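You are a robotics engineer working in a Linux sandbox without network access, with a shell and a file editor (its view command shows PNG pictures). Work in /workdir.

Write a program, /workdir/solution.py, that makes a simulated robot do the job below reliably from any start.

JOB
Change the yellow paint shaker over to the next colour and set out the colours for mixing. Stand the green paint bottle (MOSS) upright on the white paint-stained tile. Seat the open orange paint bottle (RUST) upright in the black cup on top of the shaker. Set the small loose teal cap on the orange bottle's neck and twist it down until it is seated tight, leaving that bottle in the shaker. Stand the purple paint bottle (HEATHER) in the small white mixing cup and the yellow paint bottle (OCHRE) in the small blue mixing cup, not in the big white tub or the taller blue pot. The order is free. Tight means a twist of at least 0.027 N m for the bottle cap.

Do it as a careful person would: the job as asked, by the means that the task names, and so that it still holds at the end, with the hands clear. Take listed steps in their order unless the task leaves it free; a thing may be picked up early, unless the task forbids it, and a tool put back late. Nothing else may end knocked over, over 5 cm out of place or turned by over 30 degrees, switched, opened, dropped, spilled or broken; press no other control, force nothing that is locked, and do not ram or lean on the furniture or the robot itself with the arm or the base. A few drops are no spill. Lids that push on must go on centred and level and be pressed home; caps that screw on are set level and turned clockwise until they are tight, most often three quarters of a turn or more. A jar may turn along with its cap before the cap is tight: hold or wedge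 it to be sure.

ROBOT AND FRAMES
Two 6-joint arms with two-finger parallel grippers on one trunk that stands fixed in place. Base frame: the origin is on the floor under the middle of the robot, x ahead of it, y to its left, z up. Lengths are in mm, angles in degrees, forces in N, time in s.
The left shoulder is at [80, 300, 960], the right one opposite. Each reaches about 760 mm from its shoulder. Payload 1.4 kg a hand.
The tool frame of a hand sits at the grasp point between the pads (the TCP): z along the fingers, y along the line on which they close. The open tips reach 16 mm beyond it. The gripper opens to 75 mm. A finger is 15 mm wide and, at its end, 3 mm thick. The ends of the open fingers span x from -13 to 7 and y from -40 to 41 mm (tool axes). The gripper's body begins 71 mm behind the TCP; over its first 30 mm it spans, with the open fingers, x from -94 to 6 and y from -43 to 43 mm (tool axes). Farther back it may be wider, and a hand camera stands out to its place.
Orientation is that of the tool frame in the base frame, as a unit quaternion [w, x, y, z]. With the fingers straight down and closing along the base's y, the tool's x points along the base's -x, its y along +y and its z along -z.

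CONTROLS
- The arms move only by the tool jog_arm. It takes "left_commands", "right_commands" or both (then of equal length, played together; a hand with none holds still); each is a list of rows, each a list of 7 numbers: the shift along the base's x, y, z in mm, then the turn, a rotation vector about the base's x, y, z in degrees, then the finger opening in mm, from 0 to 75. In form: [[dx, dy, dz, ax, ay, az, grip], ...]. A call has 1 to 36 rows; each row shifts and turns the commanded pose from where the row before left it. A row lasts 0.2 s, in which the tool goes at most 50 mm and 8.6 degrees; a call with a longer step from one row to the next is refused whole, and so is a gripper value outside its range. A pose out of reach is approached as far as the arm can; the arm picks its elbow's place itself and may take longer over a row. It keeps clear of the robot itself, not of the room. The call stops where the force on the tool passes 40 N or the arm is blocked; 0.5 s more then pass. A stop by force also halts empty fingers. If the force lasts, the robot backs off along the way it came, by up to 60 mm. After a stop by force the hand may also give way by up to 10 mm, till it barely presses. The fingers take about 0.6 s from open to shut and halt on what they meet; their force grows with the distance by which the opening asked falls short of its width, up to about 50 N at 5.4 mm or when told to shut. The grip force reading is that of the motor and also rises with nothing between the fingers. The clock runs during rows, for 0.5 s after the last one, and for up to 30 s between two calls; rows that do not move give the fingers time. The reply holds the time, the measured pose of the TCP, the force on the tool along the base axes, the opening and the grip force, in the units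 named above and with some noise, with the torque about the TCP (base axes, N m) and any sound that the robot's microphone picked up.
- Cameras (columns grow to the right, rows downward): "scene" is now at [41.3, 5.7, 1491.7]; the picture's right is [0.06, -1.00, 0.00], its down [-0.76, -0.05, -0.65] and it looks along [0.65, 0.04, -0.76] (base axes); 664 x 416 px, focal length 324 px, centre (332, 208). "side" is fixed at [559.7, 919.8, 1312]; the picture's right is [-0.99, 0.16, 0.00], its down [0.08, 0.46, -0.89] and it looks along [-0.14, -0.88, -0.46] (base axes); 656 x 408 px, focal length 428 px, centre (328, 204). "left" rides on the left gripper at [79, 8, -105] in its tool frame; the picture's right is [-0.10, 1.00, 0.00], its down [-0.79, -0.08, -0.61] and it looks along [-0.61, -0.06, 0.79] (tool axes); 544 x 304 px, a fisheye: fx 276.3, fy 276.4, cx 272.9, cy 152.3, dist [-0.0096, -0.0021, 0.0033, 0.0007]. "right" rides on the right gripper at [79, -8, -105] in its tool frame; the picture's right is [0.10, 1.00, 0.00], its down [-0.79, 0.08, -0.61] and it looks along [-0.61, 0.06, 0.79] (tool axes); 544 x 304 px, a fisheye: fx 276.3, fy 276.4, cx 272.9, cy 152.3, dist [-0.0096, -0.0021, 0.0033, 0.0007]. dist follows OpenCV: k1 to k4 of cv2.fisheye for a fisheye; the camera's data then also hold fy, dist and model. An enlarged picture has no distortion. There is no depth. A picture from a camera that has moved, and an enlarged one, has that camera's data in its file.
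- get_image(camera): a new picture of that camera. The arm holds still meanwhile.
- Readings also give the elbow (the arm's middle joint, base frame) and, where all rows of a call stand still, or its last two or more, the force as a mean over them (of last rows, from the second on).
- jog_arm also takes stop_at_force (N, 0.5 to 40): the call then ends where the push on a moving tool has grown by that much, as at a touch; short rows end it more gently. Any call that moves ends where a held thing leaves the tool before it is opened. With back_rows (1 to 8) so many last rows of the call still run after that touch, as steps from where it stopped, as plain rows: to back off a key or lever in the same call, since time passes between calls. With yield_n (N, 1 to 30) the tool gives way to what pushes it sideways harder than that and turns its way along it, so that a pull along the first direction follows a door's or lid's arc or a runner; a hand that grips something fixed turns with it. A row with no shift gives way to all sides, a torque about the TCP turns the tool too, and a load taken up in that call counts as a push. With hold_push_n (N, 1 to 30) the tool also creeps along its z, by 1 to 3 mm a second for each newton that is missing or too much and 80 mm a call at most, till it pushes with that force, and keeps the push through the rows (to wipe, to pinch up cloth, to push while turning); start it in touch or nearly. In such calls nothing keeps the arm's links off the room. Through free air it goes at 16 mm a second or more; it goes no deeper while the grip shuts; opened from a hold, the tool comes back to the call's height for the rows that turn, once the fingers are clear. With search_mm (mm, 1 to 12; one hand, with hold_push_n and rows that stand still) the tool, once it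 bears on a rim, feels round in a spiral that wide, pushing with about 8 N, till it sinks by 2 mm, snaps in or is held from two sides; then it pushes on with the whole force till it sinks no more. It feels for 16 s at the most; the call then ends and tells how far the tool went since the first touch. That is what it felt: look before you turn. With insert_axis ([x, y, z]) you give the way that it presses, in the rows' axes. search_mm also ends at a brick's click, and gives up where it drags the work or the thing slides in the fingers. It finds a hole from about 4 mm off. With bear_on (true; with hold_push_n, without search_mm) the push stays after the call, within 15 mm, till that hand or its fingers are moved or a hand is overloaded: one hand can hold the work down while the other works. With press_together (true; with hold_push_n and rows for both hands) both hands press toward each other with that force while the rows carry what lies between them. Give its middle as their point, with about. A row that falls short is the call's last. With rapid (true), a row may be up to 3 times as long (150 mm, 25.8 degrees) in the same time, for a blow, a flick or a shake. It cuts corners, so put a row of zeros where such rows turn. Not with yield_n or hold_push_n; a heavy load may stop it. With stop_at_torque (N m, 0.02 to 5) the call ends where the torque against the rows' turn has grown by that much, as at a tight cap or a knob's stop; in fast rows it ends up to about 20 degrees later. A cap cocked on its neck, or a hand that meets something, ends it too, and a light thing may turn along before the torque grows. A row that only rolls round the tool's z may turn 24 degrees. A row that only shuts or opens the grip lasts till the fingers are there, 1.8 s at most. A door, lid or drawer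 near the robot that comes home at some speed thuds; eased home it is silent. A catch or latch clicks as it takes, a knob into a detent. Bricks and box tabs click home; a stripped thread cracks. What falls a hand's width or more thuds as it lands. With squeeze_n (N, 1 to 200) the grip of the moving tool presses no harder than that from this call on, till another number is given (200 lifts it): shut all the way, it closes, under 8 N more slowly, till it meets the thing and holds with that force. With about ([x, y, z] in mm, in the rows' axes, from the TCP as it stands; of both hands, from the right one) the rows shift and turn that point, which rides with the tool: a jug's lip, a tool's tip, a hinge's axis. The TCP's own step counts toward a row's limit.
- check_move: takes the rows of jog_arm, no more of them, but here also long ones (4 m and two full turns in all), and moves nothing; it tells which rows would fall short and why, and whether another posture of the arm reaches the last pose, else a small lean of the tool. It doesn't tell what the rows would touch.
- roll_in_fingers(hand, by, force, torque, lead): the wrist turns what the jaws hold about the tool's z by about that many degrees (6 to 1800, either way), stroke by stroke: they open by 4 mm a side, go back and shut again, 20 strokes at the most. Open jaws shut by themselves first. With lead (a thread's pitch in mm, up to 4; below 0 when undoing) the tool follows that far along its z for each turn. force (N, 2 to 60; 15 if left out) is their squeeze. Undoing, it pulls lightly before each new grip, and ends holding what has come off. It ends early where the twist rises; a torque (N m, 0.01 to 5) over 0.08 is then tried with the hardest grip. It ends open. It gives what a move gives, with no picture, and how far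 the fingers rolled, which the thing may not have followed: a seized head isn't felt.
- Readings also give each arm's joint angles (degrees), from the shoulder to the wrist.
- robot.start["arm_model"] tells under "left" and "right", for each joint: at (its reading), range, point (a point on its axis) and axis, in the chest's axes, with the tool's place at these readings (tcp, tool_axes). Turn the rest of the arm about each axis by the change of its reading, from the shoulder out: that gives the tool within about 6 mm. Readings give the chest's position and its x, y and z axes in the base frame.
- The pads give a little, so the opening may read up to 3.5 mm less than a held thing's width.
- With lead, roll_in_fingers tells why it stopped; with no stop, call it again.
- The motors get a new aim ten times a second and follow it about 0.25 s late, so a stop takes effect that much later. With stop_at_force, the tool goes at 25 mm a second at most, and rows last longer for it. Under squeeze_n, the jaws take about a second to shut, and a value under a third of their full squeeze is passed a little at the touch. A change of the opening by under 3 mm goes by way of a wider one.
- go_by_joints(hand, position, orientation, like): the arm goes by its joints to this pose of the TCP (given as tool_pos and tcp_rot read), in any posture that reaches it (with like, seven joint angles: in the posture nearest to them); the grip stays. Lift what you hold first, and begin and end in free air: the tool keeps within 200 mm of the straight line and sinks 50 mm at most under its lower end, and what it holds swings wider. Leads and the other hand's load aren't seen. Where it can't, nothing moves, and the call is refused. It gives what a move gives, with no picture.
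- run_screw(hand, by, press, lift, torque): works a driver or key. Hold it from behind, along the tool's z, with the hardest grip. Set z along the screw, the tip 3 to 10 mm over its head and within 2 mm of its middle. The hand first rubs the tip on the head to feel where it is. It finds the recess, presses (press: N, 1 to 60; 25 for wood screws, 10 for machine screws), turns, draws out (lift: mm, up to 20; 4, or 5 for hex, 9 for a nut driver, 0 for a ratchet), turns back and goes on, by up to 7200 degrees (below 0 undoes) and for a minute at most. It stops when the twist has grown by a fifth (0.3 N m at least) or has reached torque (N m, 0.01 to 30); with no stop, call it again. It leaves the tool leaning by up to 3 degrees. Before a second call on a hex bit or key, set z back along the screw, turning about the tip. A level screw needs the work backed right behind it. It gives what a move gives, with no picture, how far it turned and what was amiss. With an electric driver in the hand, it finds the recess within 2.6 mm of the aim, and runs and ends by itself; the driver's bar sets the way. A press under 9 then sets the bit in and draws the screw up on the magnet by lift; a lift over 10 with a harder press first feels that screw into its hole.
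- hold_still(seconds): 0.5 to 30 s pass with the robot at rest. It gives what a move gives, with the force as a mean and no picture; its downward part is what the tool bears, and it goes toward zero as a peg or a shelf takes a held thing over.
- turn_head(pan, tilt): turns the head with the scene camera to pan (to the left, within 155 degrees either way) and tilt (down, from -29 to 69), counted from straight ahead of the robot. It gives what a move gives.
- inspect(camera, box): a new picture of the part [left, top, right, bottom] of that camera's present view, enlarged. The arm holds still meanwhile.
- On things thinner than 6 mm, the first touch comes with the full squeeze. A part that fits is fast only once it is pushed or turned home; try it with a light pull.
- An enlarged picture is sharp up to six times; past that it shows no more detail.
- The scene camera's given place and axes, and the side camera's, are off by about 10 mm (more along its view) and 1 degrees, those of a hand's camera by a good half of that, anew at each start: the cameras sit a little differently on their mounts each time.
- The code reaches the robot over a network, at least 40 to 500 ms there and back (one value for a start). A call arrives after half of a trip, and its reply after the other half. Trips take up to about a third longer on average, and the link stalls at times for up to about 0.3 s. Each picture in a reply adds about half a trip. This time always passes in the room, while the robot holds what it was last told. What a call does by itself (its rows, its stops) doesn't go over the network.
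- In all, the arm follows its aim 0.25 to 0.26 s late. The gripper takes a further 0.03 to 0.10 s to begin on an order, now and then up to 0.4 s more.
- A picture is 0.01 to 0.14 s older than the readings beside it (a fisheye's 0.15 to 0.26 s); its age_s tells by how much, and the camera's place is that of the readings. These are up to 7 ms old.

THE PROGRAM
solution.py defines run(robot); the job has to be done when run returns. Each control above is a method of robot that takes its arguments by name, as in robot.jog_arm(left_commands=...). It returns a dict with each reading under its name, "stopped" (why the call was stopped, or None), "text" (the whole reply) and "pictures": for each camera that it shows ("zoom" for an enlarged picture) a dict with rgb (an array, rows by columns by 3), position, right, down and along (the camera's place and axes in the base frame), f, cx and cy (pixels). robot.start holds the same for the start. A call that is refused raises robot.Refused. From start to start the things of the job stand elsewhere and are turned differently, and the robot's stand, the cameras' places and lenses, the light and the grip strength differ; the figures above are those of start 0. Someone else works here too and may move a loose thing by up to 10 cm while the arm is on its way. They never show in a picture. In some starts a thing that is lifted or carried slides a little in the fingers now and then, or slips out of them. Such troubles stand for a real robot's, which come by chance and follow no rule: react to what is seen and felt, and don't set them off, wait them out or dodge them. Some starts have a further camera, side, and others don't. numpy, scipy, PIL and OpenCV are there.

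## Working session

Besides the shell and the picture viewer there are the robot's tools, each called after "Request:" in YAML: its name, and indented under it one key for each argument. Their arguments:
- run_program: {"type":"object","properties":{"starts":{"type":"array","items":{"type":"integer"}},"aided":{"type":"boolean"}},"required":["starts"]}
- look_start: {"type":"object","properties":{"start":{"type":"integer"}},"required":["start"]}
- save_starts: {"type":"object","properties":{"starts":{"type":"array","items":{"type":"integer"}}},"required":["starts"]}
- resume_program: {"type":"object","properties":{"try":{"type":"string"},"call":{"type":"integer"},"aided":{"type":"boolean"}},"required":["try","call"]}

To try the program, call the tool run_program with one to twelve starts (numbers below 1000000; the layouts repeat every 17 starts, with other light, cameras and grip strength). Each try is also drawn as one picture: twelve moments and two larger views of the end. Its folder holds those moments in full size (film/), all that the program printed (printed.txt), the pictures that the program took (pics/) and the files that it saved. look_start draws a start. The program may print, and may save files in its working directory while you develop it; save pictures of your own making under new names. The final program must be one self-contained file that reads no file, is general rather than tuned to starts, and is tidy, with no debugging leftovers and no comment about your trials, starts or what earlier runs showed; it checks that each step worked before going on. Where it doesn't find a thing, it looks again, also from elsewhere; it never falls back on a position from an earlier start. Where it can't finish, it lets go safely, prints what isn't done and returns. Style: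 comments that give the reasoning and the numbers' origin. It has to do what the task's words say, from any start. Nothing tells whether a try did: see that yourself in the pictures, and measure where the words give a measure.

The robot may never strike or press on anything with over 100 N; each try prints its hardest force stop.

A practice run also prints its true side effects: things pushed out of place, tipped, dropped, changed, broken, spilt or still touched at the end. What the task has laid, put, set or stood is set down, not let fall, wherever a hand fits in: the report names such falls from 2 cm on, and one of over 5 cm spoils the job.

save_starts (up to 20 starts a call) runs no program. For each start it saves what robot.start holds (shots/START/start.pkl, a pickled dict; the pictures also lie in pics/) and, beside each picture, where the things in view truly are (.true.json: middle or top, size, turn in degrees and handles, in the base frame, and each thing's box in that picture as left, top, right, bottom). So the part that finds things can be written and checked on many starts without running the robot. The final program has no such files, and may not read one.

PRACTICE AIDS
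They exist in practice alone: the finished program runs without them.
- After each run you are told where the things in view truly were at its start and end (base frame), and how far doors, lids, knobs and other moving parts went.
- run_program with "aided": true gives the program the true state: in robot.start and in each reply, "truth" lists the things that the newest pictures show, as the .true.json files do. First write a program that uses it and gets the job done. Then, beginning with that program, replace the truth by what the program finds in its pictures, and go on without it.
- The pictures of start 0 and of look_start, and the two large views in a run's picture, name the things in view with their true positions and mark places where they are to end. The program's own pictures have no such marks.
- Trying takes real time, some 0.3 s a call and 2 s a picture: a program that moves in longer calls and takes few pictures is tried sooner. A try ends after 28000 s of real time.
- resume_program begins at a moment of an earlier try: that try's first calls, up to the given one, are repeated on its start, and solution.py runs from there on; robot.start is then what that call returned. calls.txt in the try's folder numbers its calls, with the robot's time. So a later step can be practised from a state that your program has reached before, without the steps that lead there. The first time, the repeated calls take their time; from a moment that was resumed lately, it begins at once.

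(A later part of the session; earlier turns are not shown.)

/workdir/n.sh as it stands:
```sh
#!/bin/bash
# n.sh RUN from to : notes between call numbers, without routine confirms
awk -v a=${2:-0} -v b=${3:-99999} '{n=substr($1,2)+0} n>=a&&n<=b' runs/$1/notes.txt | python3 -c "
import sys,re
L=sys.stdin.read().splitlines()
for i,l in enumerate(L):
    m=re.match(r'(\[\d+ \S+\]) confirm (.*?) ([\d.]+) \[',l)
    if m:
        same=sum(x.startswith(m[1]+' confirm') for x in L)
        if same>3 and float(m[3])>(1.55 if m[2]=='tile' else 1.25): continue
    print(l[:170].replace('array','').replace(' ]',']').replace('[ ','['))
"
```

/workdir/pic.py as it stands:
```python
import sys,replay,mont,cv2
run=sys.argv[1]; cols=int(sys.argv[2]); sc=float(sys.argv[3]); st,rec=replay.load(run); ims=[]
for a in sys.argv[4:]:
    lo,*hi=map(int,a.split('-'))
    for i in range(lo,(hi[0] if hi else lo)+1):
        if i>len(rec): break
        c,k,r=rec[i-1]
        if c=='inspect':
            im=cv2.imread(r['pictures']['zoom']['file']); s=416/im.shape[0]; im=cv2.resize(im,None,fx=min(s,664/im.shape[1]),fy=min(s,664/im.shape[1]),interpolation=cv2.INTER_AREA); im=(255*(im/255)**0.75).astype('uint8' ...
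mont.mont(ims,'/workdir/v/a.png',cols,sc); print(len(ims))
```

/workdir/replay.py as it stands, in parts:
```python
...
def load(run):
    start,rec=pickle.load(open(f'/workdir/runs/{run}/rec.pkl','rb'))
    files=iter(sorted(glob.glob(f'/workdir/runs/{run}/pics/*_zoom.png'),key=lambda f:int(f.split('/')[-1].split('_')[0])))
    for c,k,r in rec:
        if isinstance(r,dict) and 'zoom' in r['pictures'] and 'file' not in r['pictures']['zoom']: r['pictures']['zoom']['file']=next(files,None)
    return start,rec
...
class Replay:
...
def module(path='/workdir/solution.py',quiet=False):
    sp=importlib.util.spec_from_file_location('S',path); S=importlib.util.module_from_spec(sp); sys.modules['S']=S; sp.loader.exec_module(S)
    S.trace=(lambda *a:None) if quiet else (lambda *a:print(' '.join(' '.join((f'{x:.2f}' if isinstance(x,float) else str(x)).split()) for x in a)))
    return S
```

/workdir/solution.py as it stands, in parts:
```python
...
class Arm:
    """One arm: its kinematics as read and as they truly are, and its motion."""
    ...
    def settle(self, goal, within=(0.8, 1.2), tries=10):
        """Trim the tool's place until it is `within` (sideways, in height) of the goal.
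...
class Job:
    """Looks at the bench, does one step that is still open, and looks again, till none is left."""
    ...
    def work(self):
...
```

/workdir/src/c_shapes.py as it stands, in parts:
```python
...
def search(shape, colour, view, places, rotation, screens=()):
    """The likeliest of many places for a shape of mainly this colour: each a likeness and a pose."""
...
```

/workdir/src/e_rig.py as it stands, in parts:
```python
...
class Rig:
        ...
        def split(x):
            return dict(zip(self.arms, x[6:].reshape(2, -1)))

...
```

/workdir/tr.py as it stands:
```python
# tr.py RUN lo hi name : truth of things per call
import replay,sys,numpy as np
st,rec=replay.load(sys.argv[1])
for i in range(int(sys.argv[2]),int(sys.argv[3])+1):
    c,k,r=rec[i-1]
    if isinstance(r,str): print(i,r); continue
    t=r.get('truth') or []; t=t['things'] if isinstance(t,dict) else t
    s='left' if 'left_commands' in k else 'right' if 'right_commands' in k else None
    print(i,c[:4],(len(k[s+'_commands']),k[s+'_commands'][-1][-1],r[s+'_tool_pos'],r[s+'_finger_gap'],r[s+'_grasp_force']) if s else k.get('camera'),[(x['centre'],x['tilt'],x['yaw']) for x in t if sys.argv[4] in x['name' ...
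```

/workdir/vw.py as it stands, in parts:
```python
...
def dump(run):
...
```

Request:
run_program:
  starts: [6,10,3,11,12,13,14,15,16]
  aided: true

```text
start 6: the program ran to its end; ended at 546 s after 352 calls; force stops 0; side effects: none; picture: runs/016_start6/film.png
truly, at the start (base frame, mm): paint bottle middle [520.0, 150.0, 900.0], turned -90.0 degrees; palette tile middle [408.0, 390.0, 803.0], turned -174.0 degrees; paint bottle middle [519.0, 243.0, 834.0], turned 17.0 degrees; paint shaker cup top [520.0, 150.0, 866.0], turned -90.0 degrees; paint bottle middle [480.0, -400.0, 834.0], turned -90.0 degrees; mixing cup middle [642.0, -384.0, 821.0], turned -77.0 degrees; paint bottle middle [480.0, -260.0, 834.0], turned -90.0 degrees; mixing cup middle [594.0, -219.0, 821.0], turned -31.0 degrees; bottle cap middle [460.0, 250.0, 811.0], turned -90.0 degrees; bottle cap middle [520.0, 150.0, 929.0], turned -90.0 degrees; shaker cup middle [520.0, 150.0, 865.0], slid to -0.0 (shut 0.0, open 4.0); bottle cap middle [480.0, -260.0, 863.0], turned -90.0 degrees; paint shaker middle [520.0, 150.0, 828.0], turned -90.0 degrees; bottle cap middle [480.0, -400.0, 863.0], turned -90.0 degrees
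truly, at the end (base frame, mm): paint bottle middle [405.0, 390.0, 841.0], turned -57.0 degrees; palette tile middle [408.0, 390.0, 803.0], turned -174.0 degrees; paint bottle middle [517.0, 151.0, 900.0], turned -2.0 degrees; paint shaker cup top [519.0, 150.0, 866.0], turned -90.0 degrees; paint bottle middle [670.0, -382.0, 838.0], turned -73.0 degrees; mixing cup middle [671.0, -382.0, 821.0], turned -85.0 degrees; paint bottle middle [594.0, -220.0, 838.0], turned -103.0 degrees; mixing cup middle [594.0, -219.0, 821.0], turned -31.0 degrees; bottle cap middle [405.0, 390.0, 870.0], turned -57.0 degrees
truly, parts that move: shaker cup slides from 0 (shut) to 4 (open) mm: -0 at the start, -0 to 0.3 on the way, -0 at the end
The cap turned by 364 degrees and then held against 0.08 N m.
Setback while trying to stand the yellow bottle in the blue cup: the right arm stopped in row 9 (right hand): the held thing left the tool; the commanded pose is now the measured one.
The job is done.

start 10: the program ran to its end; ended at 499 s after 290 calls; force stops 0; side effects: none; picture: runs/016_start10/film.png
truly, at the start (base frame, mm): paint bottle middle [520.0, 150.0, 900.0], turned -90.0 degrees; palette tile middle [492.0, 457.0, 803.0], turned 174.0 degrees; paint bottle middle [552.0, 249.0, 834.0], turned 155.0 degrees; paint shaker cup top [520.0, 150.0, 866.0], turned -90.0 degrees; paint bottle middle [480.0, -400.0, 834.0], turned -90.0 degrees; mixing cup middle [572.0, -365.0, 821.0], turned -1.0 degrees; paint bottle middle [480.0, -260.0, 834.0], turned -90.0 degrees; mixing cup middle [628.0, -267.0, 821.0], turned -59.0 degrees; bottle cap middle [480.0, -260.0, 863.0], turned -90.0 degrees; bottle cap middle [480.0, -400.0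, 863.0], turned -90.0 degrees; bottle cap middle [460.0, 250.0, 811.0], turned -90.0 degrees; bottle cap middle [520.0, 150.0, 929.0], turned -90.0 degrees; shaker cup middle [520.0, 150.0, 865.0], slid to -0.0 (shut 0.0, open 4.0); paint shaker middle [520.0, 150.0, 828.0], turned -90.0 degrees
truly, at the end (base frame, mm): paint bottle middle [489.0, 458.0, 841.0], turned -48.0 degrees; palette tile middle [492.0, 457.0, 803.0], turned 174.0 degrees; paint bottle middle [517.0, 151.0, 900.0], turned 135.0 degrees; paint shaker cup top [520.0, 150.0, 866.0], turned -90.0 degrees; paint bottle middle [569.0, -364.0, 838.0], turned -90.0 degrees; mixing cup middle [572.0, -365.0, 821.0], turned -1.0 degrees; paint bottle middle [627.0, -267.0, 838.0], turned -100.0 degrees; mixing cup middle [627.0, -267.0, 821.0], turned -59.0 degrees; bottle cap middle [489.0, 458.0, 870.0], turned -48.0 degrees
truly, parts that move: shaker cup slides from 0 (shut) to 4 (open) mm: -0 at the start, -0 to 0.2 on the way, -0 at the end
The cap turned by 360 degrees and then held against 0.08 N m.
The job is done.

start 3: the program ran to its end; ended at 540 s after 334 calls; force stops 0; side effects: none; picture: runs/016_start3/film.png
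truly, at the start (base frame, mm): paint bottle middle [520.0, 150.0, 900.0], turned -90.0 degrees; palette tile middle [479.0, 389.0, 803.0], turned -90.0 degrees; paint bottle middle [555.0, 286.0, 834.0], turned 98.0 degrees; paint shaker cup top [520.0, 150.0, 866.0], turned -90.0 degrees; paint bottle middle [480.0, -400.0, 834.0], turned -90.0 degrees; mixing cup middle [581.0, -397.0, 821.0], turned -69.0 degrees; paint bottle middle [480.0, -260.0, 834.0], turned -90.0 degrees; mixing cup middle [720.0, -229.0, 821.0], turned -42.0 degrees; bottle cap middle [480.0, -260.0, 863.0], turned -90.0 degrees; bottle cap middle [460.0, 250.0, 811.0], turned -90.0 degrees; bottle cap middle [480.0, -400.0, 863.0], turned -90.0 degrees; shaker cup middle [520.0, 150.0, 865.0], slid to -0.0 (shut 0.0, open 4.0); bottle cap middle [520.0, 150.0, 929.0], turned -90.0 degrees; paint shaker middle [520.0, 150.0, 828.0], turned -90.0 degrees; left-hand brick wing wall middle [695.0, 376.0, 806.0], turned -87.0 degrees; right-hand brick wing wall middle [690.0, 446.0, 806.0], turned -93.0 degrees
truly, at the end (base frame, mm): paint bottle middle [478.0, 389.0, 841.0], turned -58.0 degrees; palette tile middle [479.0, 389.0, 803.0], turned -90.0 degrees; paint bottle middle [517.0, 150.0, 900.0], turned 78.0 degrees; paint shaker cup top [520.0, 150.0, 866.0], turned -90.0 degrees; paint bottle middle [579.0, -396.0, 838.0], turned -90.0 degrees; mixing cup middle [581.0, -397.0, 821.0], turned -69.0 degrees; paint bottle middle [717.0, -230.0, 838.0], turned -91.0 degrees; mixing cup middle [720.0, -229.0, 821.0], turned -42.0 degrees; bottle cap middle [478.0, 389.0, 870.0], turned -58.0 degrees
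truly, parts that move: shaker cup slides from 0 (shut) to 4 (open) mm: -0 at the start, -0 to -0 on the way, -0 at the end; second bench drawer unit drawer slides from 0 (shut) to 475 (open) mm: 0 at the start, 0 to 0 on the way, 0 at the end
The cap turned by 374 degrees and then held against 0.08 N m.
The job is done.

start 11: the program ran to its end; ended at 556 s after 322 calls; force stops 0; side effects: none; picture: runs/016_start11/film.png
truly, at the start (base frame, mm): paint bottle middle [520.0, 200.0, 900.0], turned -90.0 degrees; palette tile middle [483.0, 455.0, 803.0], turned -32.0 degrees; paint bottle middle [514.0, 319.0, 834.0], turned -161.0 degrees; paint shaker cup top [520.0, 200.0, 866.0], turned -90.0 degrees; paint bottle middle [480.0, -350.0, 834.0], turned -90.0 degrees; mixing cup middle [491.0, -278.0, 821.0], turned 112.0 degrees; paint bottle middle [480.0, -210.0, 834.0], turned -90.0 degrees; mixing cup middle [689.0, -130.0, 821.0], turned -59.0 degrees; bottle cap middle [480.0, -350.0, 863.0], turned -90.0 degrees; bottle cap middle [480.0, -210.0, 863.0], turned -90.0 degrees; bottle cap middle [460.0, 300.0, 811.0], turned -90.0 degrees; bottle cap middle [520.0, 200.0, 929.0], turned -90.0 degrees; top bench drawer unit drawer middle [643.0, -80.0, 623.0], slid to 0.0 (shut 0.0, open 475.0); shaker cup middle [520.0, 200.0, 865.0], slid to -0.0 (shut 0.0, open 4.0); paint shaker middle [520.0, 200.0, 828.0], turned -90.0 degrees
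truly, at the end (base frame, mm): paint bottle middle [481.0, 455.0, 841.0], turned -62.0 degrees; palette tile middle [483.0, 455.0, 803.0], turned -32.0 degrees; paint bottle middle [520.0, 201.0, 900.0], turned -171.0 degrees; paint shaker cup top [520.0, 200.0, 866.0], turned -90.0 degrees; paint bottle middle [488.0, -278.0, 838.0], turned -80.0 degrees; mixing cup middle [488.0, -278.0, 821.0], turned 112.0 degrees; paint bottle middle [686.0, -130.0, 838.0], turned -92.0 degrees; mixing cup middle [689.0, -130.0, 821.0], turned -58.0 degrees; bottle cap middle [481.0, 455.0, 870.0], turned -62.0 degrees
truly, parts that move: top bench drawer unit drawer slides from 0 (shut) to 475 (open) mm: 0 at the start, 0 to 0 on the way, 0 at the end; shaker cup slides from 0 (shut) to 4 (open) mm: -0 at the start, -0 to -0 on the way, -0 at the end
The cap turned by 367 degrees and then held against 0.08 N m.
The job is done.

start 12: the program ran to its end; ended at 520 s after 313 calls; force stops 0; side effects: none; picture: runs/016_start12/film.png
truly, at the start (base frame, mm): paint bottle middle [520.0, 200.0, 900.0], turned -90.0 degrees; palette tile middle [501.0, 427.0, 803.0], turned 67.0 degrees; paint bottle middle [511.0, 282.0, 834.0], turned 50.0 degrees; paint shaker cup top [520.0, 200.0, 866.0], turned -90.0 degrees; paint bottle middle [480.0, -350.0, 834.0], turned -90.0 degrees; mixing cup middle [673.0, -385.0, 821.0], turned -107.0 degrees; paint bottle middle [480.0, -210.0, 834.0], turned -90.0 degrees; mixing cup middle [663.0, -184.0, 821.0], turned 48.0 degrees; bottle cap middle [520.0, 200.0, 929.0], turned -90.0 degrees; bottle cap middle [460.0, 300.0, 811.0], turned -90.0 degrees; shaker cup middle [520.0, 200.0, 865.0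], slid to -0.0 (shut 0.0, open 4.0); bottle cap middle [480.0, -210.0, 863.0], turned -90.0 degrees; paint shaker middle [520.0, 200.0, 828.0], turned -90.0 degrees; bottle cap middle [480.0, -350.0, 863.0], turned -90.0 degrees
truly, at the end (base frame, mm): paint bottle middle [499.0, 426.0, 841.0], turned -53.0 degrees; palette tile middle [501.0, 427.0, 803.0], turned 67.0 degrees; paint bottle middle [518.0, 202.0, 900.0], turned 101.0 degrees; paint shaker cup top [520.0, 200.0, 866.0], turned -90.0 degrees; paint bottle middle [671.0, -384.0, 838.0], turned -89.0 degrees; mixing cup middle [673.0, -385.0, 821.0], turned -107.0 degrees; paint bottle middle [660.0, -185.0, 838.0], turned -90.0 degrees; mixing cup middle [663.0, -184.0, 821.0], turned 48.0 degrees; bottle cap middle [499.0, 426.0, 870.0], turned -53.0 degrees
truly, parts that move: shaker cup slides from 0 (shut) to 4 (open) mm: -0 at the start, -0 to 0.1 on the way, -0 at the end; top bench drawer unit drawer slides from 0 (shut) to 475 (open) mm: 0 at the start, 0 to 0 on the way, 0 at the end; second bench drawer unit drawer slides from 0 (shut) to 475 (open) mm: 0 at the start, 0 to 0 on the way, 0 at the end
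The cap turned by 366 degrees and then held against 0.08 N m.
The job is done.

start 13: the program ran to its end; ended at 578 s after 325 calls; force stops 0; side effects: none; picture: runs/016_start13/film.png
truly, at the start (base frame, mm): paint bottle middle [520.0, 150.0, 900.0], turned -90.0 degrees; palette tile middle [460.0, 437.0, 803.0], turned 108.0 degrees; paint bottle middle [528.0, 284.0, 834.0], turned -140.0 degrees; paint shaker cup top [520.0, 150.0, 866.0], turned -90.0 degrees; paint bottle middle [480.0, -400.0, 834.0], turned -90.0 degrees; mixing cup middle [630.0, -341.0, 821.0], turned -100.0 degrees; paint bottle middle [480.0, -260.0, 834.0], turned -90.0 degrees; mixing cup middle [557.0, -265.0, 821.0], turned 148.0 degrees; bottle cap middle [480.0, -260.0, 863.0], turned -90.0 degrees; bottle cap middle [460.0, 250.0, 811.0], turned -90.0 degrees; bottle cap middle [480.0, -400.0, 863.0], turned -90.0 degrees; shaker cup middle [520.0, 150.0, 865.0], slid to -0.0 (shut 0.0, open 4.0); bottle cap middle [520.0, 150.0, 929.0], turned -90.0 degrees; paint shaker middle [520.0, 150.0, 828.0], turned -90.0 degrees; left-hand brick wing wall middle [695.0, 376.0, 806.0], turned -87.0 degrees; right-hand brick wing wall middle [690.0, 446.0, 806.0], turned -93.0 degrees
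truly, at the end (base frame, mm): paint bottle middle [458.0, 435.0, 841.0], turned -53.0 degrees; palette tile middle [460.0, 437.0, 803.0], turned 108.0 degrees; paint bottle middle [519.0, 153.0, 900.0], turned -174.0 degrees; paint shaker cup top [520.0, 150.0, 866.0], turned -90.0 degrees; paint bottle middle [627.0, -341.0, 838.0], turned -79.0 degrees; mixing cup middle [630.0, -341.0, 821.0], turned -100.0 degrees; paint bottle middle [555.0, -264.0, 838.0], turned -90.0 degrees; mixing cup middle [557.0, -265.0, 821.0], turned 148.0 degrees; bottle cap middle [458.0, 435.0, 870.0], turned -53.0 degrees
truly, parts that move: shaker cup slides from 0 (shut) to 4 (open) mm: -0 at the start, -0 to 1.4 on the way, -0 at the end
The cap turned by 360 degrees and then held against 0.08 N m.
The job is done.

start 14: the program ran to its end; ended at 555 s after 321 calls; force stops 0; side effects: none; picture: runs/016_start14/film.png
truly, at the start (base frame, mm): paint bottle middle [520.0, 150.0, 900.0], turned -90.0 degrees; palette tile middle [517.0, 366.0, 803.0], turned 120.0 degrees; paint bottle middle [569.0, 254.0, 834.0], turned 133.0 degrees; paint shaker cup top [520.0, 150.0, 866.0], turned -90.0 degrees; paint bottle middle [480.0, -400.0, 834.0], turned -90.0 degrees; mixing cup middle [591.0, -466.0, 821.0], turned -94.0 degrees; paint bottle middle [480.0, -260.0, 834.0], turned -90.0 degrees; mixing cup middle [564.0, -138.0, 821.0], turned 95.0 degrees; bottle cap middle [480.0, -260.0, 863.0], turned -90.0 degrees; bottle cap middle [460.0, 250.0, 811.0], turned -90.0 degrees; bottle cap middle [520.0, 150.0, 929.0], turned -90.0 degrees; bottle cap middle [480.0, -400.0, 863.0], turned -90.0 degrees; shaker cup middle [520.0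, 150.0, 865.0], slid to -0.0 (shut 0.0, open 4.0); paint shaker middle [520.0, 150.0, 828.0], turned -90.0 degrees
truly, at the end (base frame, mm): paint bottle middle [516.0, 366.0, 841.0], turned -59.0 degrees; palette tile middle [517.0, 366.0, 803.0], turned 120.0 degrees; paint bottle middle [520.0, 151.0, 900.0], turned 124.0 degrees; paint shaker cup top [520.0, 150.0, 866.0], turned -90.0 degrees; paint bottle middle [590.0, -466.0, 838.0], turned -100.0 degrees; mixing cup middle [591.0, -466.0, 821.0], turned -94.0 degrees; paint bottle middle [541.0, -158.0, 838.0], turned -79.0 degrees; mixing cup middle [542.0, -157.0, 821.0], turned 110.0 degrees
truly, parts that move: shaker cup slides from 0 (shut) to 4 (open) mm: -0 at the start, -0 to 0.2 on the way, -0 at the end; second bench drawer unit drawer slides from 0 (shut) to 475 (open) mm: 0 at the start, 0 to 0 on the way, 0 at the end
The cap turned by 364 degrees and then held against 0.08 N m.
Setback while trying to stand the yellow bottle in the blue cup: the right arm stopped in row 17 (right hand): the held thing left the tool; the commanded pose is now the measured one.
The job is done.

start 15: the program ran to its end; ended at 586 s after 301 calls; force stops 0; side effects: none; picture: runs/016_start15/film.png
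truly, at the start (base frame, mm): paint bottle middle [470.0, 200.0, 900.0], turned -90.0 degrees; palette tile middle [351.0, 414.0, 803.0], turned -67.0 degrees; paint bottle middle [527.0, 376.0, 834.0], turned -165.0 degrees; paint shaker cup top [470.0, 200.0, 866.0], turned -90.0 degrees; paint bottle middle [430.0, -350.0, 834.0], turned -90.0 degrees; mixing cup middle [641.0, -333.0, 821.0], turned -58.0 degrees; paint bottle middle [430.0, -210.0, 834.0], turned -90.0 degrees; mixing cup middle [451.0, -84.0, 821.0], turned -11.0 degrees; bottle cap middle [430.0, -350.0, 863.0], turned -90.0 degrees; bottle cap middle [430.0, -210.0, 863.0], turned -90.0 degrees; bottle cap middle [410.0, 300.0, 811.0], turned -90.0 degrees; bottle cap middle [470.0, 200.0, 929.0], turned -90.0 degrees; shaker cup middle [470.0, 200.0, 865.0], slid to -0.0 (shut 0.0, open 4.0); paint shaker middle [470.0, 200.0, 828.0], turned -90.0 degrees; craft stick middle [810.0, -300.0, 801.0], turned -2.0 degrees; craft stick middle [814.0, -323.0, 801.0], turned 2.0 degrees
truly, at the end (base frame, mm): paint bottle middle [349.0, 413.0, 841.0], turned -55.0 degrees; palette tile middle [351.0, 414.0, 803.0], turned -67.0 degrees; paint bottle middle [472.0, 200.0, 900.0], turned -179.0 degrees; paint shaker cup top [470.0, 200.0, 866.0], turned -90.0 degrees; paint bottle middle [639.0, -332.0, 838.0], turned -90.0 degrees; mixing cup middle [640.0, -333.0, 821.0], turned -58.0 degrees; paint bottle middle [449.0, -84.0, 838.0], turned -82.0 degrees; mixing cup middle [451.0, -84.0, 821.0], turned -11.0 degrees; bottle cap middle [349.0, 413.0, 870.0], turned -55.0 degrees
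truly, parts that move: shaker cup slides from 0 (shut) to 4 (open) mm: -0 at the start, -0 to 0.3 on the way, -0 at the end
The cap turned by 365 degrees and then held against 0.08 N m.
The job is done.

start 16: the program ran to its end; ended at 494 s after 280 calls; force stops 0; side effects: none; picture: runs/016_start16/film.png
truly, at the start (base frame, mm): paint bottle middle [470.0, 200.0, 900.0], turned -90.0 degrees; palette tile middle [421.0, 466.0, 803.0], turned -148.0 degrees; paint bottle middle [526.0, 318.0, 834.0], turned 21.0 degrees; paint shaker cup top [470.0, 200.0, 866.0], turned -90.0 degrees; paint bottle middle [430.0, -350.0, 834.0], turned -90.0 degrees; mixing cup middle [503.0, -343.0, 821.0], turned 69.0 degrees; paint bottle middle [430.0, -210.0, 834.0], turned -90.0 degrees; mixing cup middle [587.0, -293.0, 821.0], turned 20.0 degrees; bottle cap middle [430.0, -210.0, 863.0], turned -90.0 degrees; bottle cap middle [410.0, 300.0, 811.0], turned -90.0 degrees; bottle cap middle [430.0, -350.0, 863.0], turned -90.0 degrees; bottle cap middle [470.0, 200.0, 929.0], turned -90.0 degrees; shaker cup middle [470.0, 200.0, 865.0], slid to -0.0 (shut 0.0, open 4.0); paint shaker middle [470.0, 200.0, 828.0], turned -90.0 degrees
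truly, at the end (base frame, mm): paint bottle middle [421.0, 466.0, 841.0], turned -50.0 degrees; palette tile middle [421.0, 466.0, 803.0], turned -148.0 degrees; paint bottle middle [471.0, 202.0, 900.0], turned 2.0 degrees; paint shaker cup top [470.0, 200.0, 866.0], turned -90.0 degrees; paint bottle middle [502.0, -342.0, 838.0], turned -90.0 degrees; mixing cup middle [503.0, -343.0, 821.0], turned 69.0 degrees; paint bottle middle [586.0, -294.0, 838.0], turned -100.0 degrees; mixing cup middle [587.0, -293.0, 821.0], turned 20.0 degrees; bottle cap middle [421.0, 466.0, 870.0], turned -50.0 degrees
truly, parts that move: shaker cup slides from 0 (shut) to 4 (open) mm: -0 at the start, -0 to 0.3 on the way, -0 at the end
The cap turned by 362 degrees and then held against 0.08 N m.
The job is done.
```

```bash
cd /workdir; for r in 016_start6 016_start14; do n=$(grep -m1 "STEP stand the purple" runs/$r/notes.txt | tr -d '[' | cut -d' ' -f1); ./n.sh $r $n 400 | grep -v "reg right\|come to\|travel" | cut -c1-150; echo; done
```

```text
[231 396s] STEP stand the purple bottle in the white cup
[231 396s] plan purple bottle 3.53 ('right', (61, 6.5, 17.3), 38, -10)
[234 403s] confirm purple bottle 1.58 [-0.21 0.08 0.] 0.00 1.00
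[235 403s] steer by purple bottle 1.59 [-0.17 0.43 -0.29] -1.36 1.00
[237 406s] steer by purple bottle 1.59 [0.14 0.14 0.22] -0.94 1.00
[240 412s] gripped purple bottle [-0.3 0.1 0.65] 16.90
[241 412s] TRUTH bottle[480,-400,835]t0y-90
[241 412s] in hand purple bottle 1.53 [0.45 0.7 -0.32] 0.52 16.90
[242 415s] carry [[468, -404, 15], [493, -402, 16], [518, -400, 16], [543, -397, 16], [568, -395, 16], [593, -393, 56], [618, -391, 56]]
[244 419s] TRUTH bottle[637,-385,870]t2y-73 cup[671,-382,821]t0y-84 cap[637,-385,898]t2y-73
[244 419s] confirm white cup 0.78 [5.6 11.59 0.] 0.00 1.00
[245 419s] steer by white cup 0.67 [2.55 -2.06 2.75] 2.46 0.74
[247 422s] TRUTH bottle[642,-385,981]t10y-73 cup[673,-382,821]t0y-84 cap[637,-384,1009]t10y-73
[254 422s] seek white cup [0. 1.62 0.66 0.38 1.61] (([660.93, -388.33, 800.]), 0)
[254 422s] carry [[636, -391, 163], [641, -390, 57], [647, -390, 57], [653, -389, 57], [658, -389, 56]]
[256 428s] TRUTH bottle[667,-385,875]t8y-73 cup[673,-382,822]t1y-84 cap[671,-385,903]t8y-73
[256 428s] confirm white cup 1.32 [-0.44 -0.15 0.] 0.00 1.00
[257 428s] steer by white cup 1.48 [0.29 0.03 0.28] 0.48 0.89
[258 428s] TRUTH cap[671,-384,903]t8y-73
[258 428s] in hand purple bottle 1.57 [-10.85 -0.01 -15.53] 8.97 8.00
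[259 432s] carry [[650, -391, 50], [653, -390, 49], [657, -389, 49], [660, -389, 51]]
[273 450s] TRUTH bottle[670,-382,846]t1y-73 cup[671,-382,821]t0y-85 cap[670,-382,875]t1y-73
[273 450s] in hand purple bottle 1.85 [0.39 0.47 -0.27] 0.41 7.90
[274 450s] steer by white cup 1.59 [-0.53 -0.02 -0.81] -1.99 0.69
[282 465s] TRUTH bottle[670,-382,838]t0y-73
[289 465s] STEP stand the yellow bottle in the blue cup
[289 465s] plan yellow bottle 3.53 ('right', (61, 6.5, 17.3), 38, 10)
[292 473s] TRUTH cap[670,-382,867]t0y-73 cap[517,151,929]t0y-98 shaker[519,150,828]t0y-90
[292 473s] confirm yellow bottle 1.48 [-0.03 0.05 0.] 0.00 1.00
[293 473s] steer by yellow bottle 1.44 [-0.39 0.03 -0.5] -0.99 1.00
[295 476s] steer by yellow bottle 1.51 [0.01 0.01 0.02] -0.80 1.00
[297 481s] gripped yellow bottle [1.14 0.02 0.43] 16.80
[298 481s] TRUTH bottle[480,-260,835]t0y-90
[298 481s] in hand yellow bottle 1.46 [0.38 0.48 -0.53] 0.10 16.80
[299 483s] carry [[468, -264, 11], [491, -256, 16], [514, -248, 16], [537, -240, 56], [560, -233, 56], [583, -225, 51]]
[300 485s] STOPPED stopped in row 9 (right hand): the held thing left the tool; the commanded pose is now the measured one
[300 485s] SETBACK the right arm stopped in row 9 (right hand): the held thing left the tool; the commanded pose is now the measured one
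[304 494s] TRUTH bottle[513,-247,834]t0y-104
[311 494s] seek yellow bottle [1.48] (([502.76, -251.97, 800.]), 0)
[311 494s] STEP stand the yellow bottle in the blue cup
[311 494s] plan yellow bottle 3.52 ('right', (61, 6.5, 17.3), 38, 10)
[314 502s] TRUTH cap[513,-247,863]t0y-104
[314 502s] confirm yellow bottle 1.54 [-0.06 0.12 0.] 0.00 1.00
[315 502s] steer by yellow bottle 1.47 [-0.25 0.53 -0.17] 0.30 1.00
[317 505s] steer by yellow bottle 1.50 [0.07 0.17 0.2] -0.98 1.00
[321 512s] gripped yellow bottle [-0.03 -0.38 0.37] 15.80
[322 512s] TRUTH bottle[513,-246,835]t1y-104 cap[513,-246,863]t1y-104
[322 512s] in hand yellow bottle 1.45 [0.51 -0.97 -0.26] 1.38 15.80
[323 514s] carry [[500, -252, 11], [521, -245, 16], [542, -239, 56], [562, -232, 56], [583, -225, 51]]
[325 517s] TRUTH bottle[591,-219,882]t1y-103 cap[591,-219,910]t1y-103
[325 517s] confirm blue cup 1.58 [0.12 0.09 0.] 0.00 1.00
[326 517s] steer by blue cup 1.44 [0.04 -0.12 0.] -0.21 0.75
[327 517s] in hand yellow bottle 1.50 [-0.35 -0.05 -0.02] 0.73 15.80
[338 532s] TRUTH bottle[592,-219,847]t0y-103 cap[592,-219,875]t0y-103
[338 532s] in hand yellow bottle 1.55 [0.07 0.07 -0.05] 0.19 15.80
[339 532s] steer by blue cup 1.32 [0.04 -0.07 0.03] -0.25 0.65
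[345 545s] TRUTH bottle[594,-220,838]t0y-103

[225 418s] STEP stand the purple bottle in the white cup
[225 418s] plan purple bottle 3.51 ('right', (61, 6.5, 17.3), 38, -10)
[228 426s] confirm purple bottle 1.59 [-0.12 0.11 0.] 0.00 1.00
[229 426s] steer by purple bottle 1.64 [-0.2 0.57 -0.36] -0.25 1.00
[231 430s] steer by purple bottle 1.59 [0.05 0.2 0.04] -0.49 1.00
[236 439s] gripped purple bottle [-0.35 -0.45 0.36] 16.90
[237 439s] TRUTH bottle[480,-400,835]t1y-90 cap[480,-399,863]t1y-90
[237 439s] in hand purple bottle 1.59 [1.25 -1.32 0.02] 1.56 16.90
[238 441s] carry [[466, -399, 13], [486, -411, 16], [507, -423, 16], [527, -435, 46], [548, -447, 56], [568, -459, 56]]
[240 445s] TRUTH bottle[587,-466,883]t1y-100 cap[588,-466,911]t1y-100
[240 445s] confirm white cup 1.53 [-0.29 0.15 0.] 0.00 1.00
[241 445s] steer by white cup 1.40 [0.29 -0.31 0.35] -0.43 0.76
[242 445s] in hand purple bottle 1.49 [-0.07 -0.06 -0.14] 0.63 16.90
[247 454s] TRUTH bottle[587,-466,848]t0y-100 cap[587,-466,876]t0y-100
[247 454s] in hand purple bottle 1.67 [0.07 -0.24 0.] 0.20 16.90
[248 454s] steer by white cup 1.38 [0.07 0.05 0.07] -1.59 0.65
[254 466s] TRUTH bottle[590,-466,838]t0y-100
[261 466s] STEP stand the yellow bottle in the blue cup
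[261 466s] plan yellow bottle 3.49 ('right', (61, 6.5, 17.3), 38, 10)
[264 475s] TRUTH cap[590,-466,867]t0y-100 cap[520,151,929]t0y-98
[264 475s] confirm yellow bottle 1.53 [0.03 0.03 0.] 0.00 1.00
[265 475s] steer by yellow bottle 1.59 [-0.53 0.18 -0.62] -0.78 1.00
[267 478s] steer by yellow bottle 1.53 [-0.07 0.18 -0.04] -0.78 1.00
[273 489s] gripped yellow bottle [-0.75 -0.45 0.41] 16.60
[274 489s] TRUTH bottle[480,-260,835]t0y-90
[274 489s] in hand yellow bottle 1.48 [0.69 -0.2 -0.37] 0.66 16.60
[275 491s] carry [[466, -259, 12], [480, -238, 16], [494, -218, 16], [509, -198, 16], [523, -178, 56], [537, -158, 56], [551, -138, 51]]
[276 496s] STOPPED stopped in row 17 (right hand): the held thing left the tool; the commanded pose is now the measured one
[276 496s] SETBACK the right arm stopped in row 17 (right hand): the held thing left the tool; the commanded pose is now the measured one
[280 505s] TRUTH bottle[541,-158,838]t0y-79 cup[545,-157,821]t0y109
[287 505s] confirm blue cup 0.38 [-4. -6. 0.] 0.00 1.00
[287 505s] seek blue cup [1.26] (([531.7 , -156.38, 800.]), 0)
[287 505s] seek yellow bottle [1.81] (([529.8 , -157.82, 803.]), 0)
[287 505s] STEP stand the yellow bottle in the blue cup
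[287 505s] plan yellow bottle 5.18 ('right', (61, 6.5, 17.3), 22, 20)
[290 515s] TRUTH cap[541,-158,867]t0y-79
[290 515s] confirm yellow bottle 1.85 [-0.14 0.01 0.] 0.00 1.00
[291 515s] steer by yellow bottle 1.65 [-0.17 0.92 0.17] -3.13 0.69
[293 519s] steer by yellow bottle 1.71 [-0.01 0.6 0.24] -1.88 0.66
[297 526s] gripped yellow bottle [0.94 -0.07 0.64] 16.90
[298 526s] TRUTH bottle[541,-158,839]t1y-79 cap[541,-159,867]t1y-79
[298 526s] in hand yellow bottle 1.76 [-1.29 0.49 0.8] 0.69 16.90
[299 530s] carry [[528, -157, 53], [532, -156, 51]]
[301 531s] TRUTH bottle[543,-157,886]t0y-79 cup[542,-157,821]t0y110 cap[543,-157,914]t0y-79
[301 531s] confirm blue cup 1.58 [-2.31 -0.55 0.] 0.00 1.00
[302 531s] steer by blue cup 1.28 [0.63 -0.57 0.22] 3.90 0.73
[303 531s] in hand yellow bottle 1.56 [0.17 0.16 -0.12] 0.06 16.90
[307 538s] TRUTH bottle[541,-158,849]t0y-79 cap[541,-158,877]t0y-79
[307 538s] in hand yellow bottle 1.54 [-0.48 -0.13 0.06] 0.31 16.90
[308 538s] steer by blue cup 1.35 [0.03 -0.26 -0.07] 0.93 0.57
```

```bash
cd /workdir; cat > slides.py <<'E'
import sys,re,glob,numpy as np
for f in sorted(sum((glob.glob(f'runs/{p}*/notes.txt') for p in sys.argv[1:]),[])):
    prev=''
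    for l in open(f):
        m=re.search(r'in hand (\w+).* \[([^\]]*)\] (\S+) (\S+)$',l)
        if m and prev==m[1] and (np.linalg.norm(np.array(m[2].split(),float))>2 or float(m[3])>3 or abs(float(m[4])-gap)>0.7): print(f[5:-10],l.strip()[:110],gap)
        if m: prev=m[1]; gap=float(m[4])
        if 'gripped' in l: prev=''
E
python3 slides.py 013 014 015 016; python3 tr.py 016_start14 275 279 '' -150 | cut -c1-260;  python3 tr.py 016_start6 240 247 '' -390 | cut -c1-260; python3 tr.py 016_start6 297 301 bottle -250 | cut -c1-200; python3 - <<'E'
import replay
for run,n in (('016_start14',276),('016_start6',243),('016_start6',300)):
    st,rec=replay.load(run); print([l for l in rec[n-1][2]['text'].splitlines() if not l.startswith(('left','right','chest','head'))])
E
python3 pic.py 016_start6 4 0.8 241 258 298 322
```

```text
013_start9 [114 165s] in hand orange bottle [0.8 0.64 0.71 0.99 0.99 0.99] [ 0.35 -0.02 -3.81] 0.69 23.80 23.8
014_start6 [149 190s] in hand cap [1.41] [-0.37 -0.17 -0.16] 1.22 15.80 16.7
014_start6 [372 549s] in hand yellow bottle [0.65 0.6 0.47 0.63 0.57 0.67] [43.22 6.14 39.26] 68.69 16.70 16.7
016_start14 [98 170s] in hand orange bottle 1.38 [ 0.23 -0. -3.65] 0.67 24.20 24.2
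016_start15 [98 187s] in hand orange bottle 1.47 [ 0.51 0.45 -13.87] 0.83 23.80 24.1
016_start6 [258 428s] in hand purple bottle 1.57 [-10.85 -0.01 -15.53] 8.97 8.00 16.9
297 jog_ (2, 0.0, [474.5, -260.0, 877.8], 16.8, 11.0) [([480.0, -260.0, 835.0], 0, -90.0), ([480.0, -260.0, 863.0], 0, -90.0)]
298 insp right [([480.0, -260.0, 835.0], 0, -90.0), ([480.0, -260.0, 863.0], 0, -90.0)]
299 jog_ (6, 0.0, [473.1, -260.5, 890.0], 16.8, 11.4) [([478.0, -260.0, 846.0], 1, -90.0), ([478.0, -260.0, 875.0], 1, -90.0)]
300 jog_ (15, 0.0, [540.0, -237.3, 920.3], 0.0, 0.1) [([513.0, -247.0, 834.0], 0, -104.0), ([513.0, -247.0, 863.0], 0, -104.0)]
301 jog_ (2, 30.0, [539.5, -237.5, 919.5], 30.0, 0.1) [([513.0, -247.0, 834.0], 0, -104.0), ([513.0, -247.0, 863.0], 0, -104.0)]
['time_s: 495.7', 'stopped in row 17 (right hand): the held thing left the tool; the commanded pose is now the measured one']
['time_s: 419.1']
['time_s: 485.3', 'stopped in row 9 (right hand): the held thing left the tool; the commanded pose is now the measured one']
4Traceback (most recent call last):
  File "/workdir/tr.py", line 9, in <module>
    print(i,c[:4],(len(k[s+'_commands']),k[s+'_commands'][-1][-1],r[s+'_tool_pos'],r[s+'_finger_gap'],r[s+'_grasp_force']) if s else k.get('camera'),[(x['centre'],x['tilt'],x['yaw']) for x in t if sys.argv[4] in x['name'] and abs(x['centre'][1]-float(sys.argv[5]))<40])
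                                                                                                                                                                                                                                      ~^^^^^^^^^^
KeyError: 'centre'
Traceback (most recent call last):
  File "/workdir/tr.py", line 9, in <module>
    print(i,c[:4],(len(k[s+'_commands']),k[s+'_commands'][-1][-1],r[s+'_tool_pos'],r[s+'_finger_gap'],r[s+'_grasp_force']) if s else k.get('camera'),[(x['centre'],x['tilt'],x['yaw']) for x in t if sys.argv[4] in x['name'] and abs(x['centre'][1]-float(sys.argv[5]))<40])
                                                                                                                                                                                                                                      ~^^^^^^^^^^
KeyError: 'centre'
```

View /workdir/v/a.png

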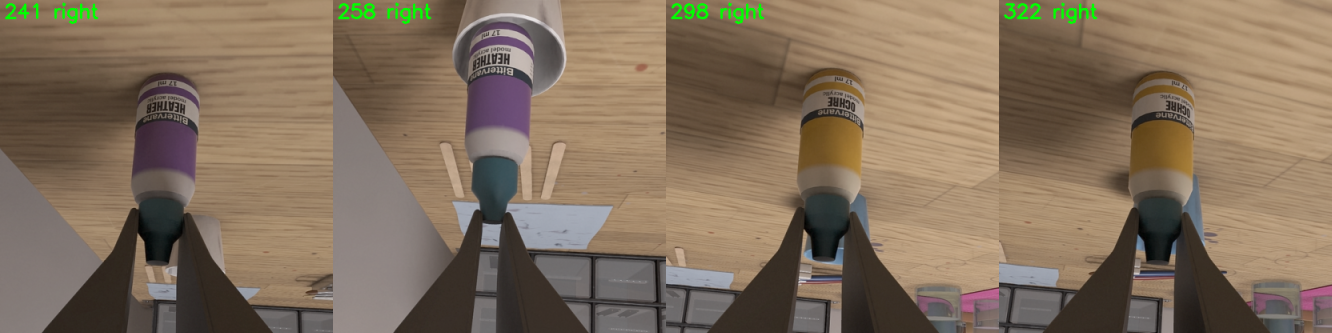

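```bash
cd /workdir; sed -i "s/if sys.argv\[4\] in x\['name'\] and/if sys.argv[4] in x['name'] and 'centre' in x and/" tr.py; cat > t_settle.py <<'E'
import replay,sys,os,numpy as np,pickle,collections
np.set_printoptions(precision=2,suppress=True,linewidth=200)
def one(run):
    S=replay.module(f'/workdir/runs/{run}/solution.py',quiet=True); os.chdir('/tmp')
    R=replay.Replay(run); job=S.Job(R); out=[]; last={}
    ea=S.Arm.eased
    def eased(aim,goal): last['v']=(aim.copy(),goal.copy()); return ea(aim,goal)
    S.Arm.eased=staticmethod(eased); se=S.Arm.send
    def send(self,aims,**o):
        b=self.angles.copy(); v=last.pop('v',None); se(self,aims,**o)
        if v: out.append((R.i,self.side,len(aims),b,v[0],v[1],self.angles.copy()))
    S.Arm.send=send
    try: job.work()
    except replay.Done: pass
    pickle.dump(out,open(f'/workdir/runs/{run}/settle.pkl','wb'))
for r in sys.argv[1:]: one(r)
E
export OMP_NUM_THREADS=1; (for r in 6 3 11 13; do python3 t_settle.py 016_start$r; done) & (for r in 14 12 15 16; do python3 t_settle.py 016_start$r; done); wait
cat > t_settle2.py <<'E'
import pickle,glob,sys,numpy as np
np.set_printoptions(precision=2,suppress=True,linewidth=200)
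D=sum((pickle.load(open(f,'rb')) for f in glob.glob(f'runs/{sys.argv[1]}*/settle.pkl')),[])
for name,sel in (('settle',[d for d in D if d[2]==3]),('glide',[d for d in D if 3<d[2]<12])):
  print(name,len(sel))
  b,a,g,e=[np.array([d[k] for d in sel]) for k in (3,4,5,6)]
  for j in range(6):
    w=g[:,j]-b[:,j]; got=(e[:,j]-b[:,j])*np.sign(w); o=[]
    for lo,hi in ((.03,.15),(.15,.3),(.3,.6),(.6,1.5),(1.5,9)):
        m=(abs(w)>lo)&(abs(w)<hi)
        if m.sum()>5: o.append(f'{lo}: n{m.sum()} {np.percentile((got-abs(w))[m],[10,50,90])}')
    m=abs(w)<1e-9
    print(j,*o,'idle',np.percentile(abs(e[m,j]-b[m,j]),[50,90]) if m.sum() else '')
E
python3 t_settle2.py 016
```

```text
The cap turned by 364 degrees and then held against 0.08 N m.
Setback while trying to stand the yellow bottle in the blue cup: the right arm stopped in row 17 (right hand): the held thing left the tool; the commanded pose is now the measured one.
The cap turned by 364 degrees and then held against 0.08 N m.
Setback while trying to stand the yellow bottle in the blue cup: the right arm stopped in row 9 (right hand): the held thing left the tool; the commanded pose is now the measured one.
The cap turned by 366 degrees and then held against 0.08 N m.
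The cap turned by 374 degrees and then held against 0.08 N m.
The cap turned by 365 degrees and then held against 0.08 N m.
The cap turned by 367 degrees and then held against 0.08 N m.
The cap turned by 362 degrees and then held against 0.08 N m.
The cap turned by 360 degrees and then held against 0.08 N m.
settle 335
0 0.6: n9 [-0.19 -0.1   0.07] idle [0.04 0.13]
1 0.15: n100 [-0.26 -0.17 -0.03] 0.3: n88 [-0.44 -0.29 -0.05] 0.6: n6 [-0.58 -0.38  0.02] idle [0.03 0.09]
2 0.15: n6 [-0.35  0.19  0.67] 0.3: n44 [-0.45 -0.28  0.21] 0.6: n43 [-0.72 -0.5   0.14] idle [0.03 0.26]
3 0.15: n60 [-0.25  0.04  0.32] 0.3: n110 [-0.38 -0.07  0.31] 0.6: n72 [-0.59 -0.08  0.56] idle [0.11 0.3 ]
4 0.03: n15 [-0.15 -0.08  0.23] 0.15: n66 [-0.21 -0.04  0.25] 0.3: n52 [-0.28 -0.01  0.16] 0.6: n11 [-0.47 -0.07  0.1 ] 1.5: n8 [-0.17  0.08  0.42] idle [0.02 0.11]
5 0.03: n18 [-0.14 -0.11  0.06] 0.15: n59 [-0.24  0.01  0.24] 0.3: n23 [-0.31 -0.1   0.17] 0.6: n9 [-0.43 -0.28 -0.06] idle [0.  0.1]
glide 399
0 0.03: n111 [-0.11 -0.02  0.06] 0.15: n111 [-0.13 -0.04  0.04] 0.3: n47 [-0.19 -0.07  0.02] 0.6: n61 [-0.2  -0.08  0.  ] 1.5: n37 [-0.18 -0.07  0.06] idle [0.06 0.07]
1 0.03: n24 [-0.23 -0.07  0.04] 0.15: n41 [-0.23 -0.09  0.1 ] 0.3: n75 [-0.31 -0.08  0.2 ] 0.6: n73 [-0.45 -0.18  0.11] 1.5: n182 [-0.37 -0.09  0.16] idle 
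2 0.03: n21 [-0.2   0.09  0.55] 0.15: n27 [-0.19  0.1   0.29] 0.3: n77 [-0.31  0.02  0.32] 0.6: n173 [-0.38 -0.08  0.4 ] 1.5: n72 [-0.58  0.03  0.45] idle [0.15 0.24]
3 0.03: n12 [-0.09  0.06  0.3 ] 0.15: n13 [-0.02  0.17  0.44] 0.3: n33 [-0.3  -0.01  0.23] 0.6: n108 [-0.36  0.    0.26] 1.5: n206 [-0.45 -0.01  0.29] idle [0.16 0.24]
4 0.03: n167 [-0.14 -0.02  0.11] 0.15: n61 [-0.32 -0.04  0.13] 0.3: n36 [-0.35 -0.11  0.1 ] 0.6: n50 [-0.59 -0.26  0.04] 1.5: n17 [-0.16  0.01  0.16] idle [0.08 0.12]
5 0.03: n180 [-0.14 -0.04  0.08] 0.15: n41 [-0.24 -0.06  0.08] 0.3: n24 [-0.14  0.02  0.27] 0.6: n21 [-0.13  0.04  0.39] 1.5: n16 [-0.48 -0.02  0.38] idle [0.01 0.01]
```

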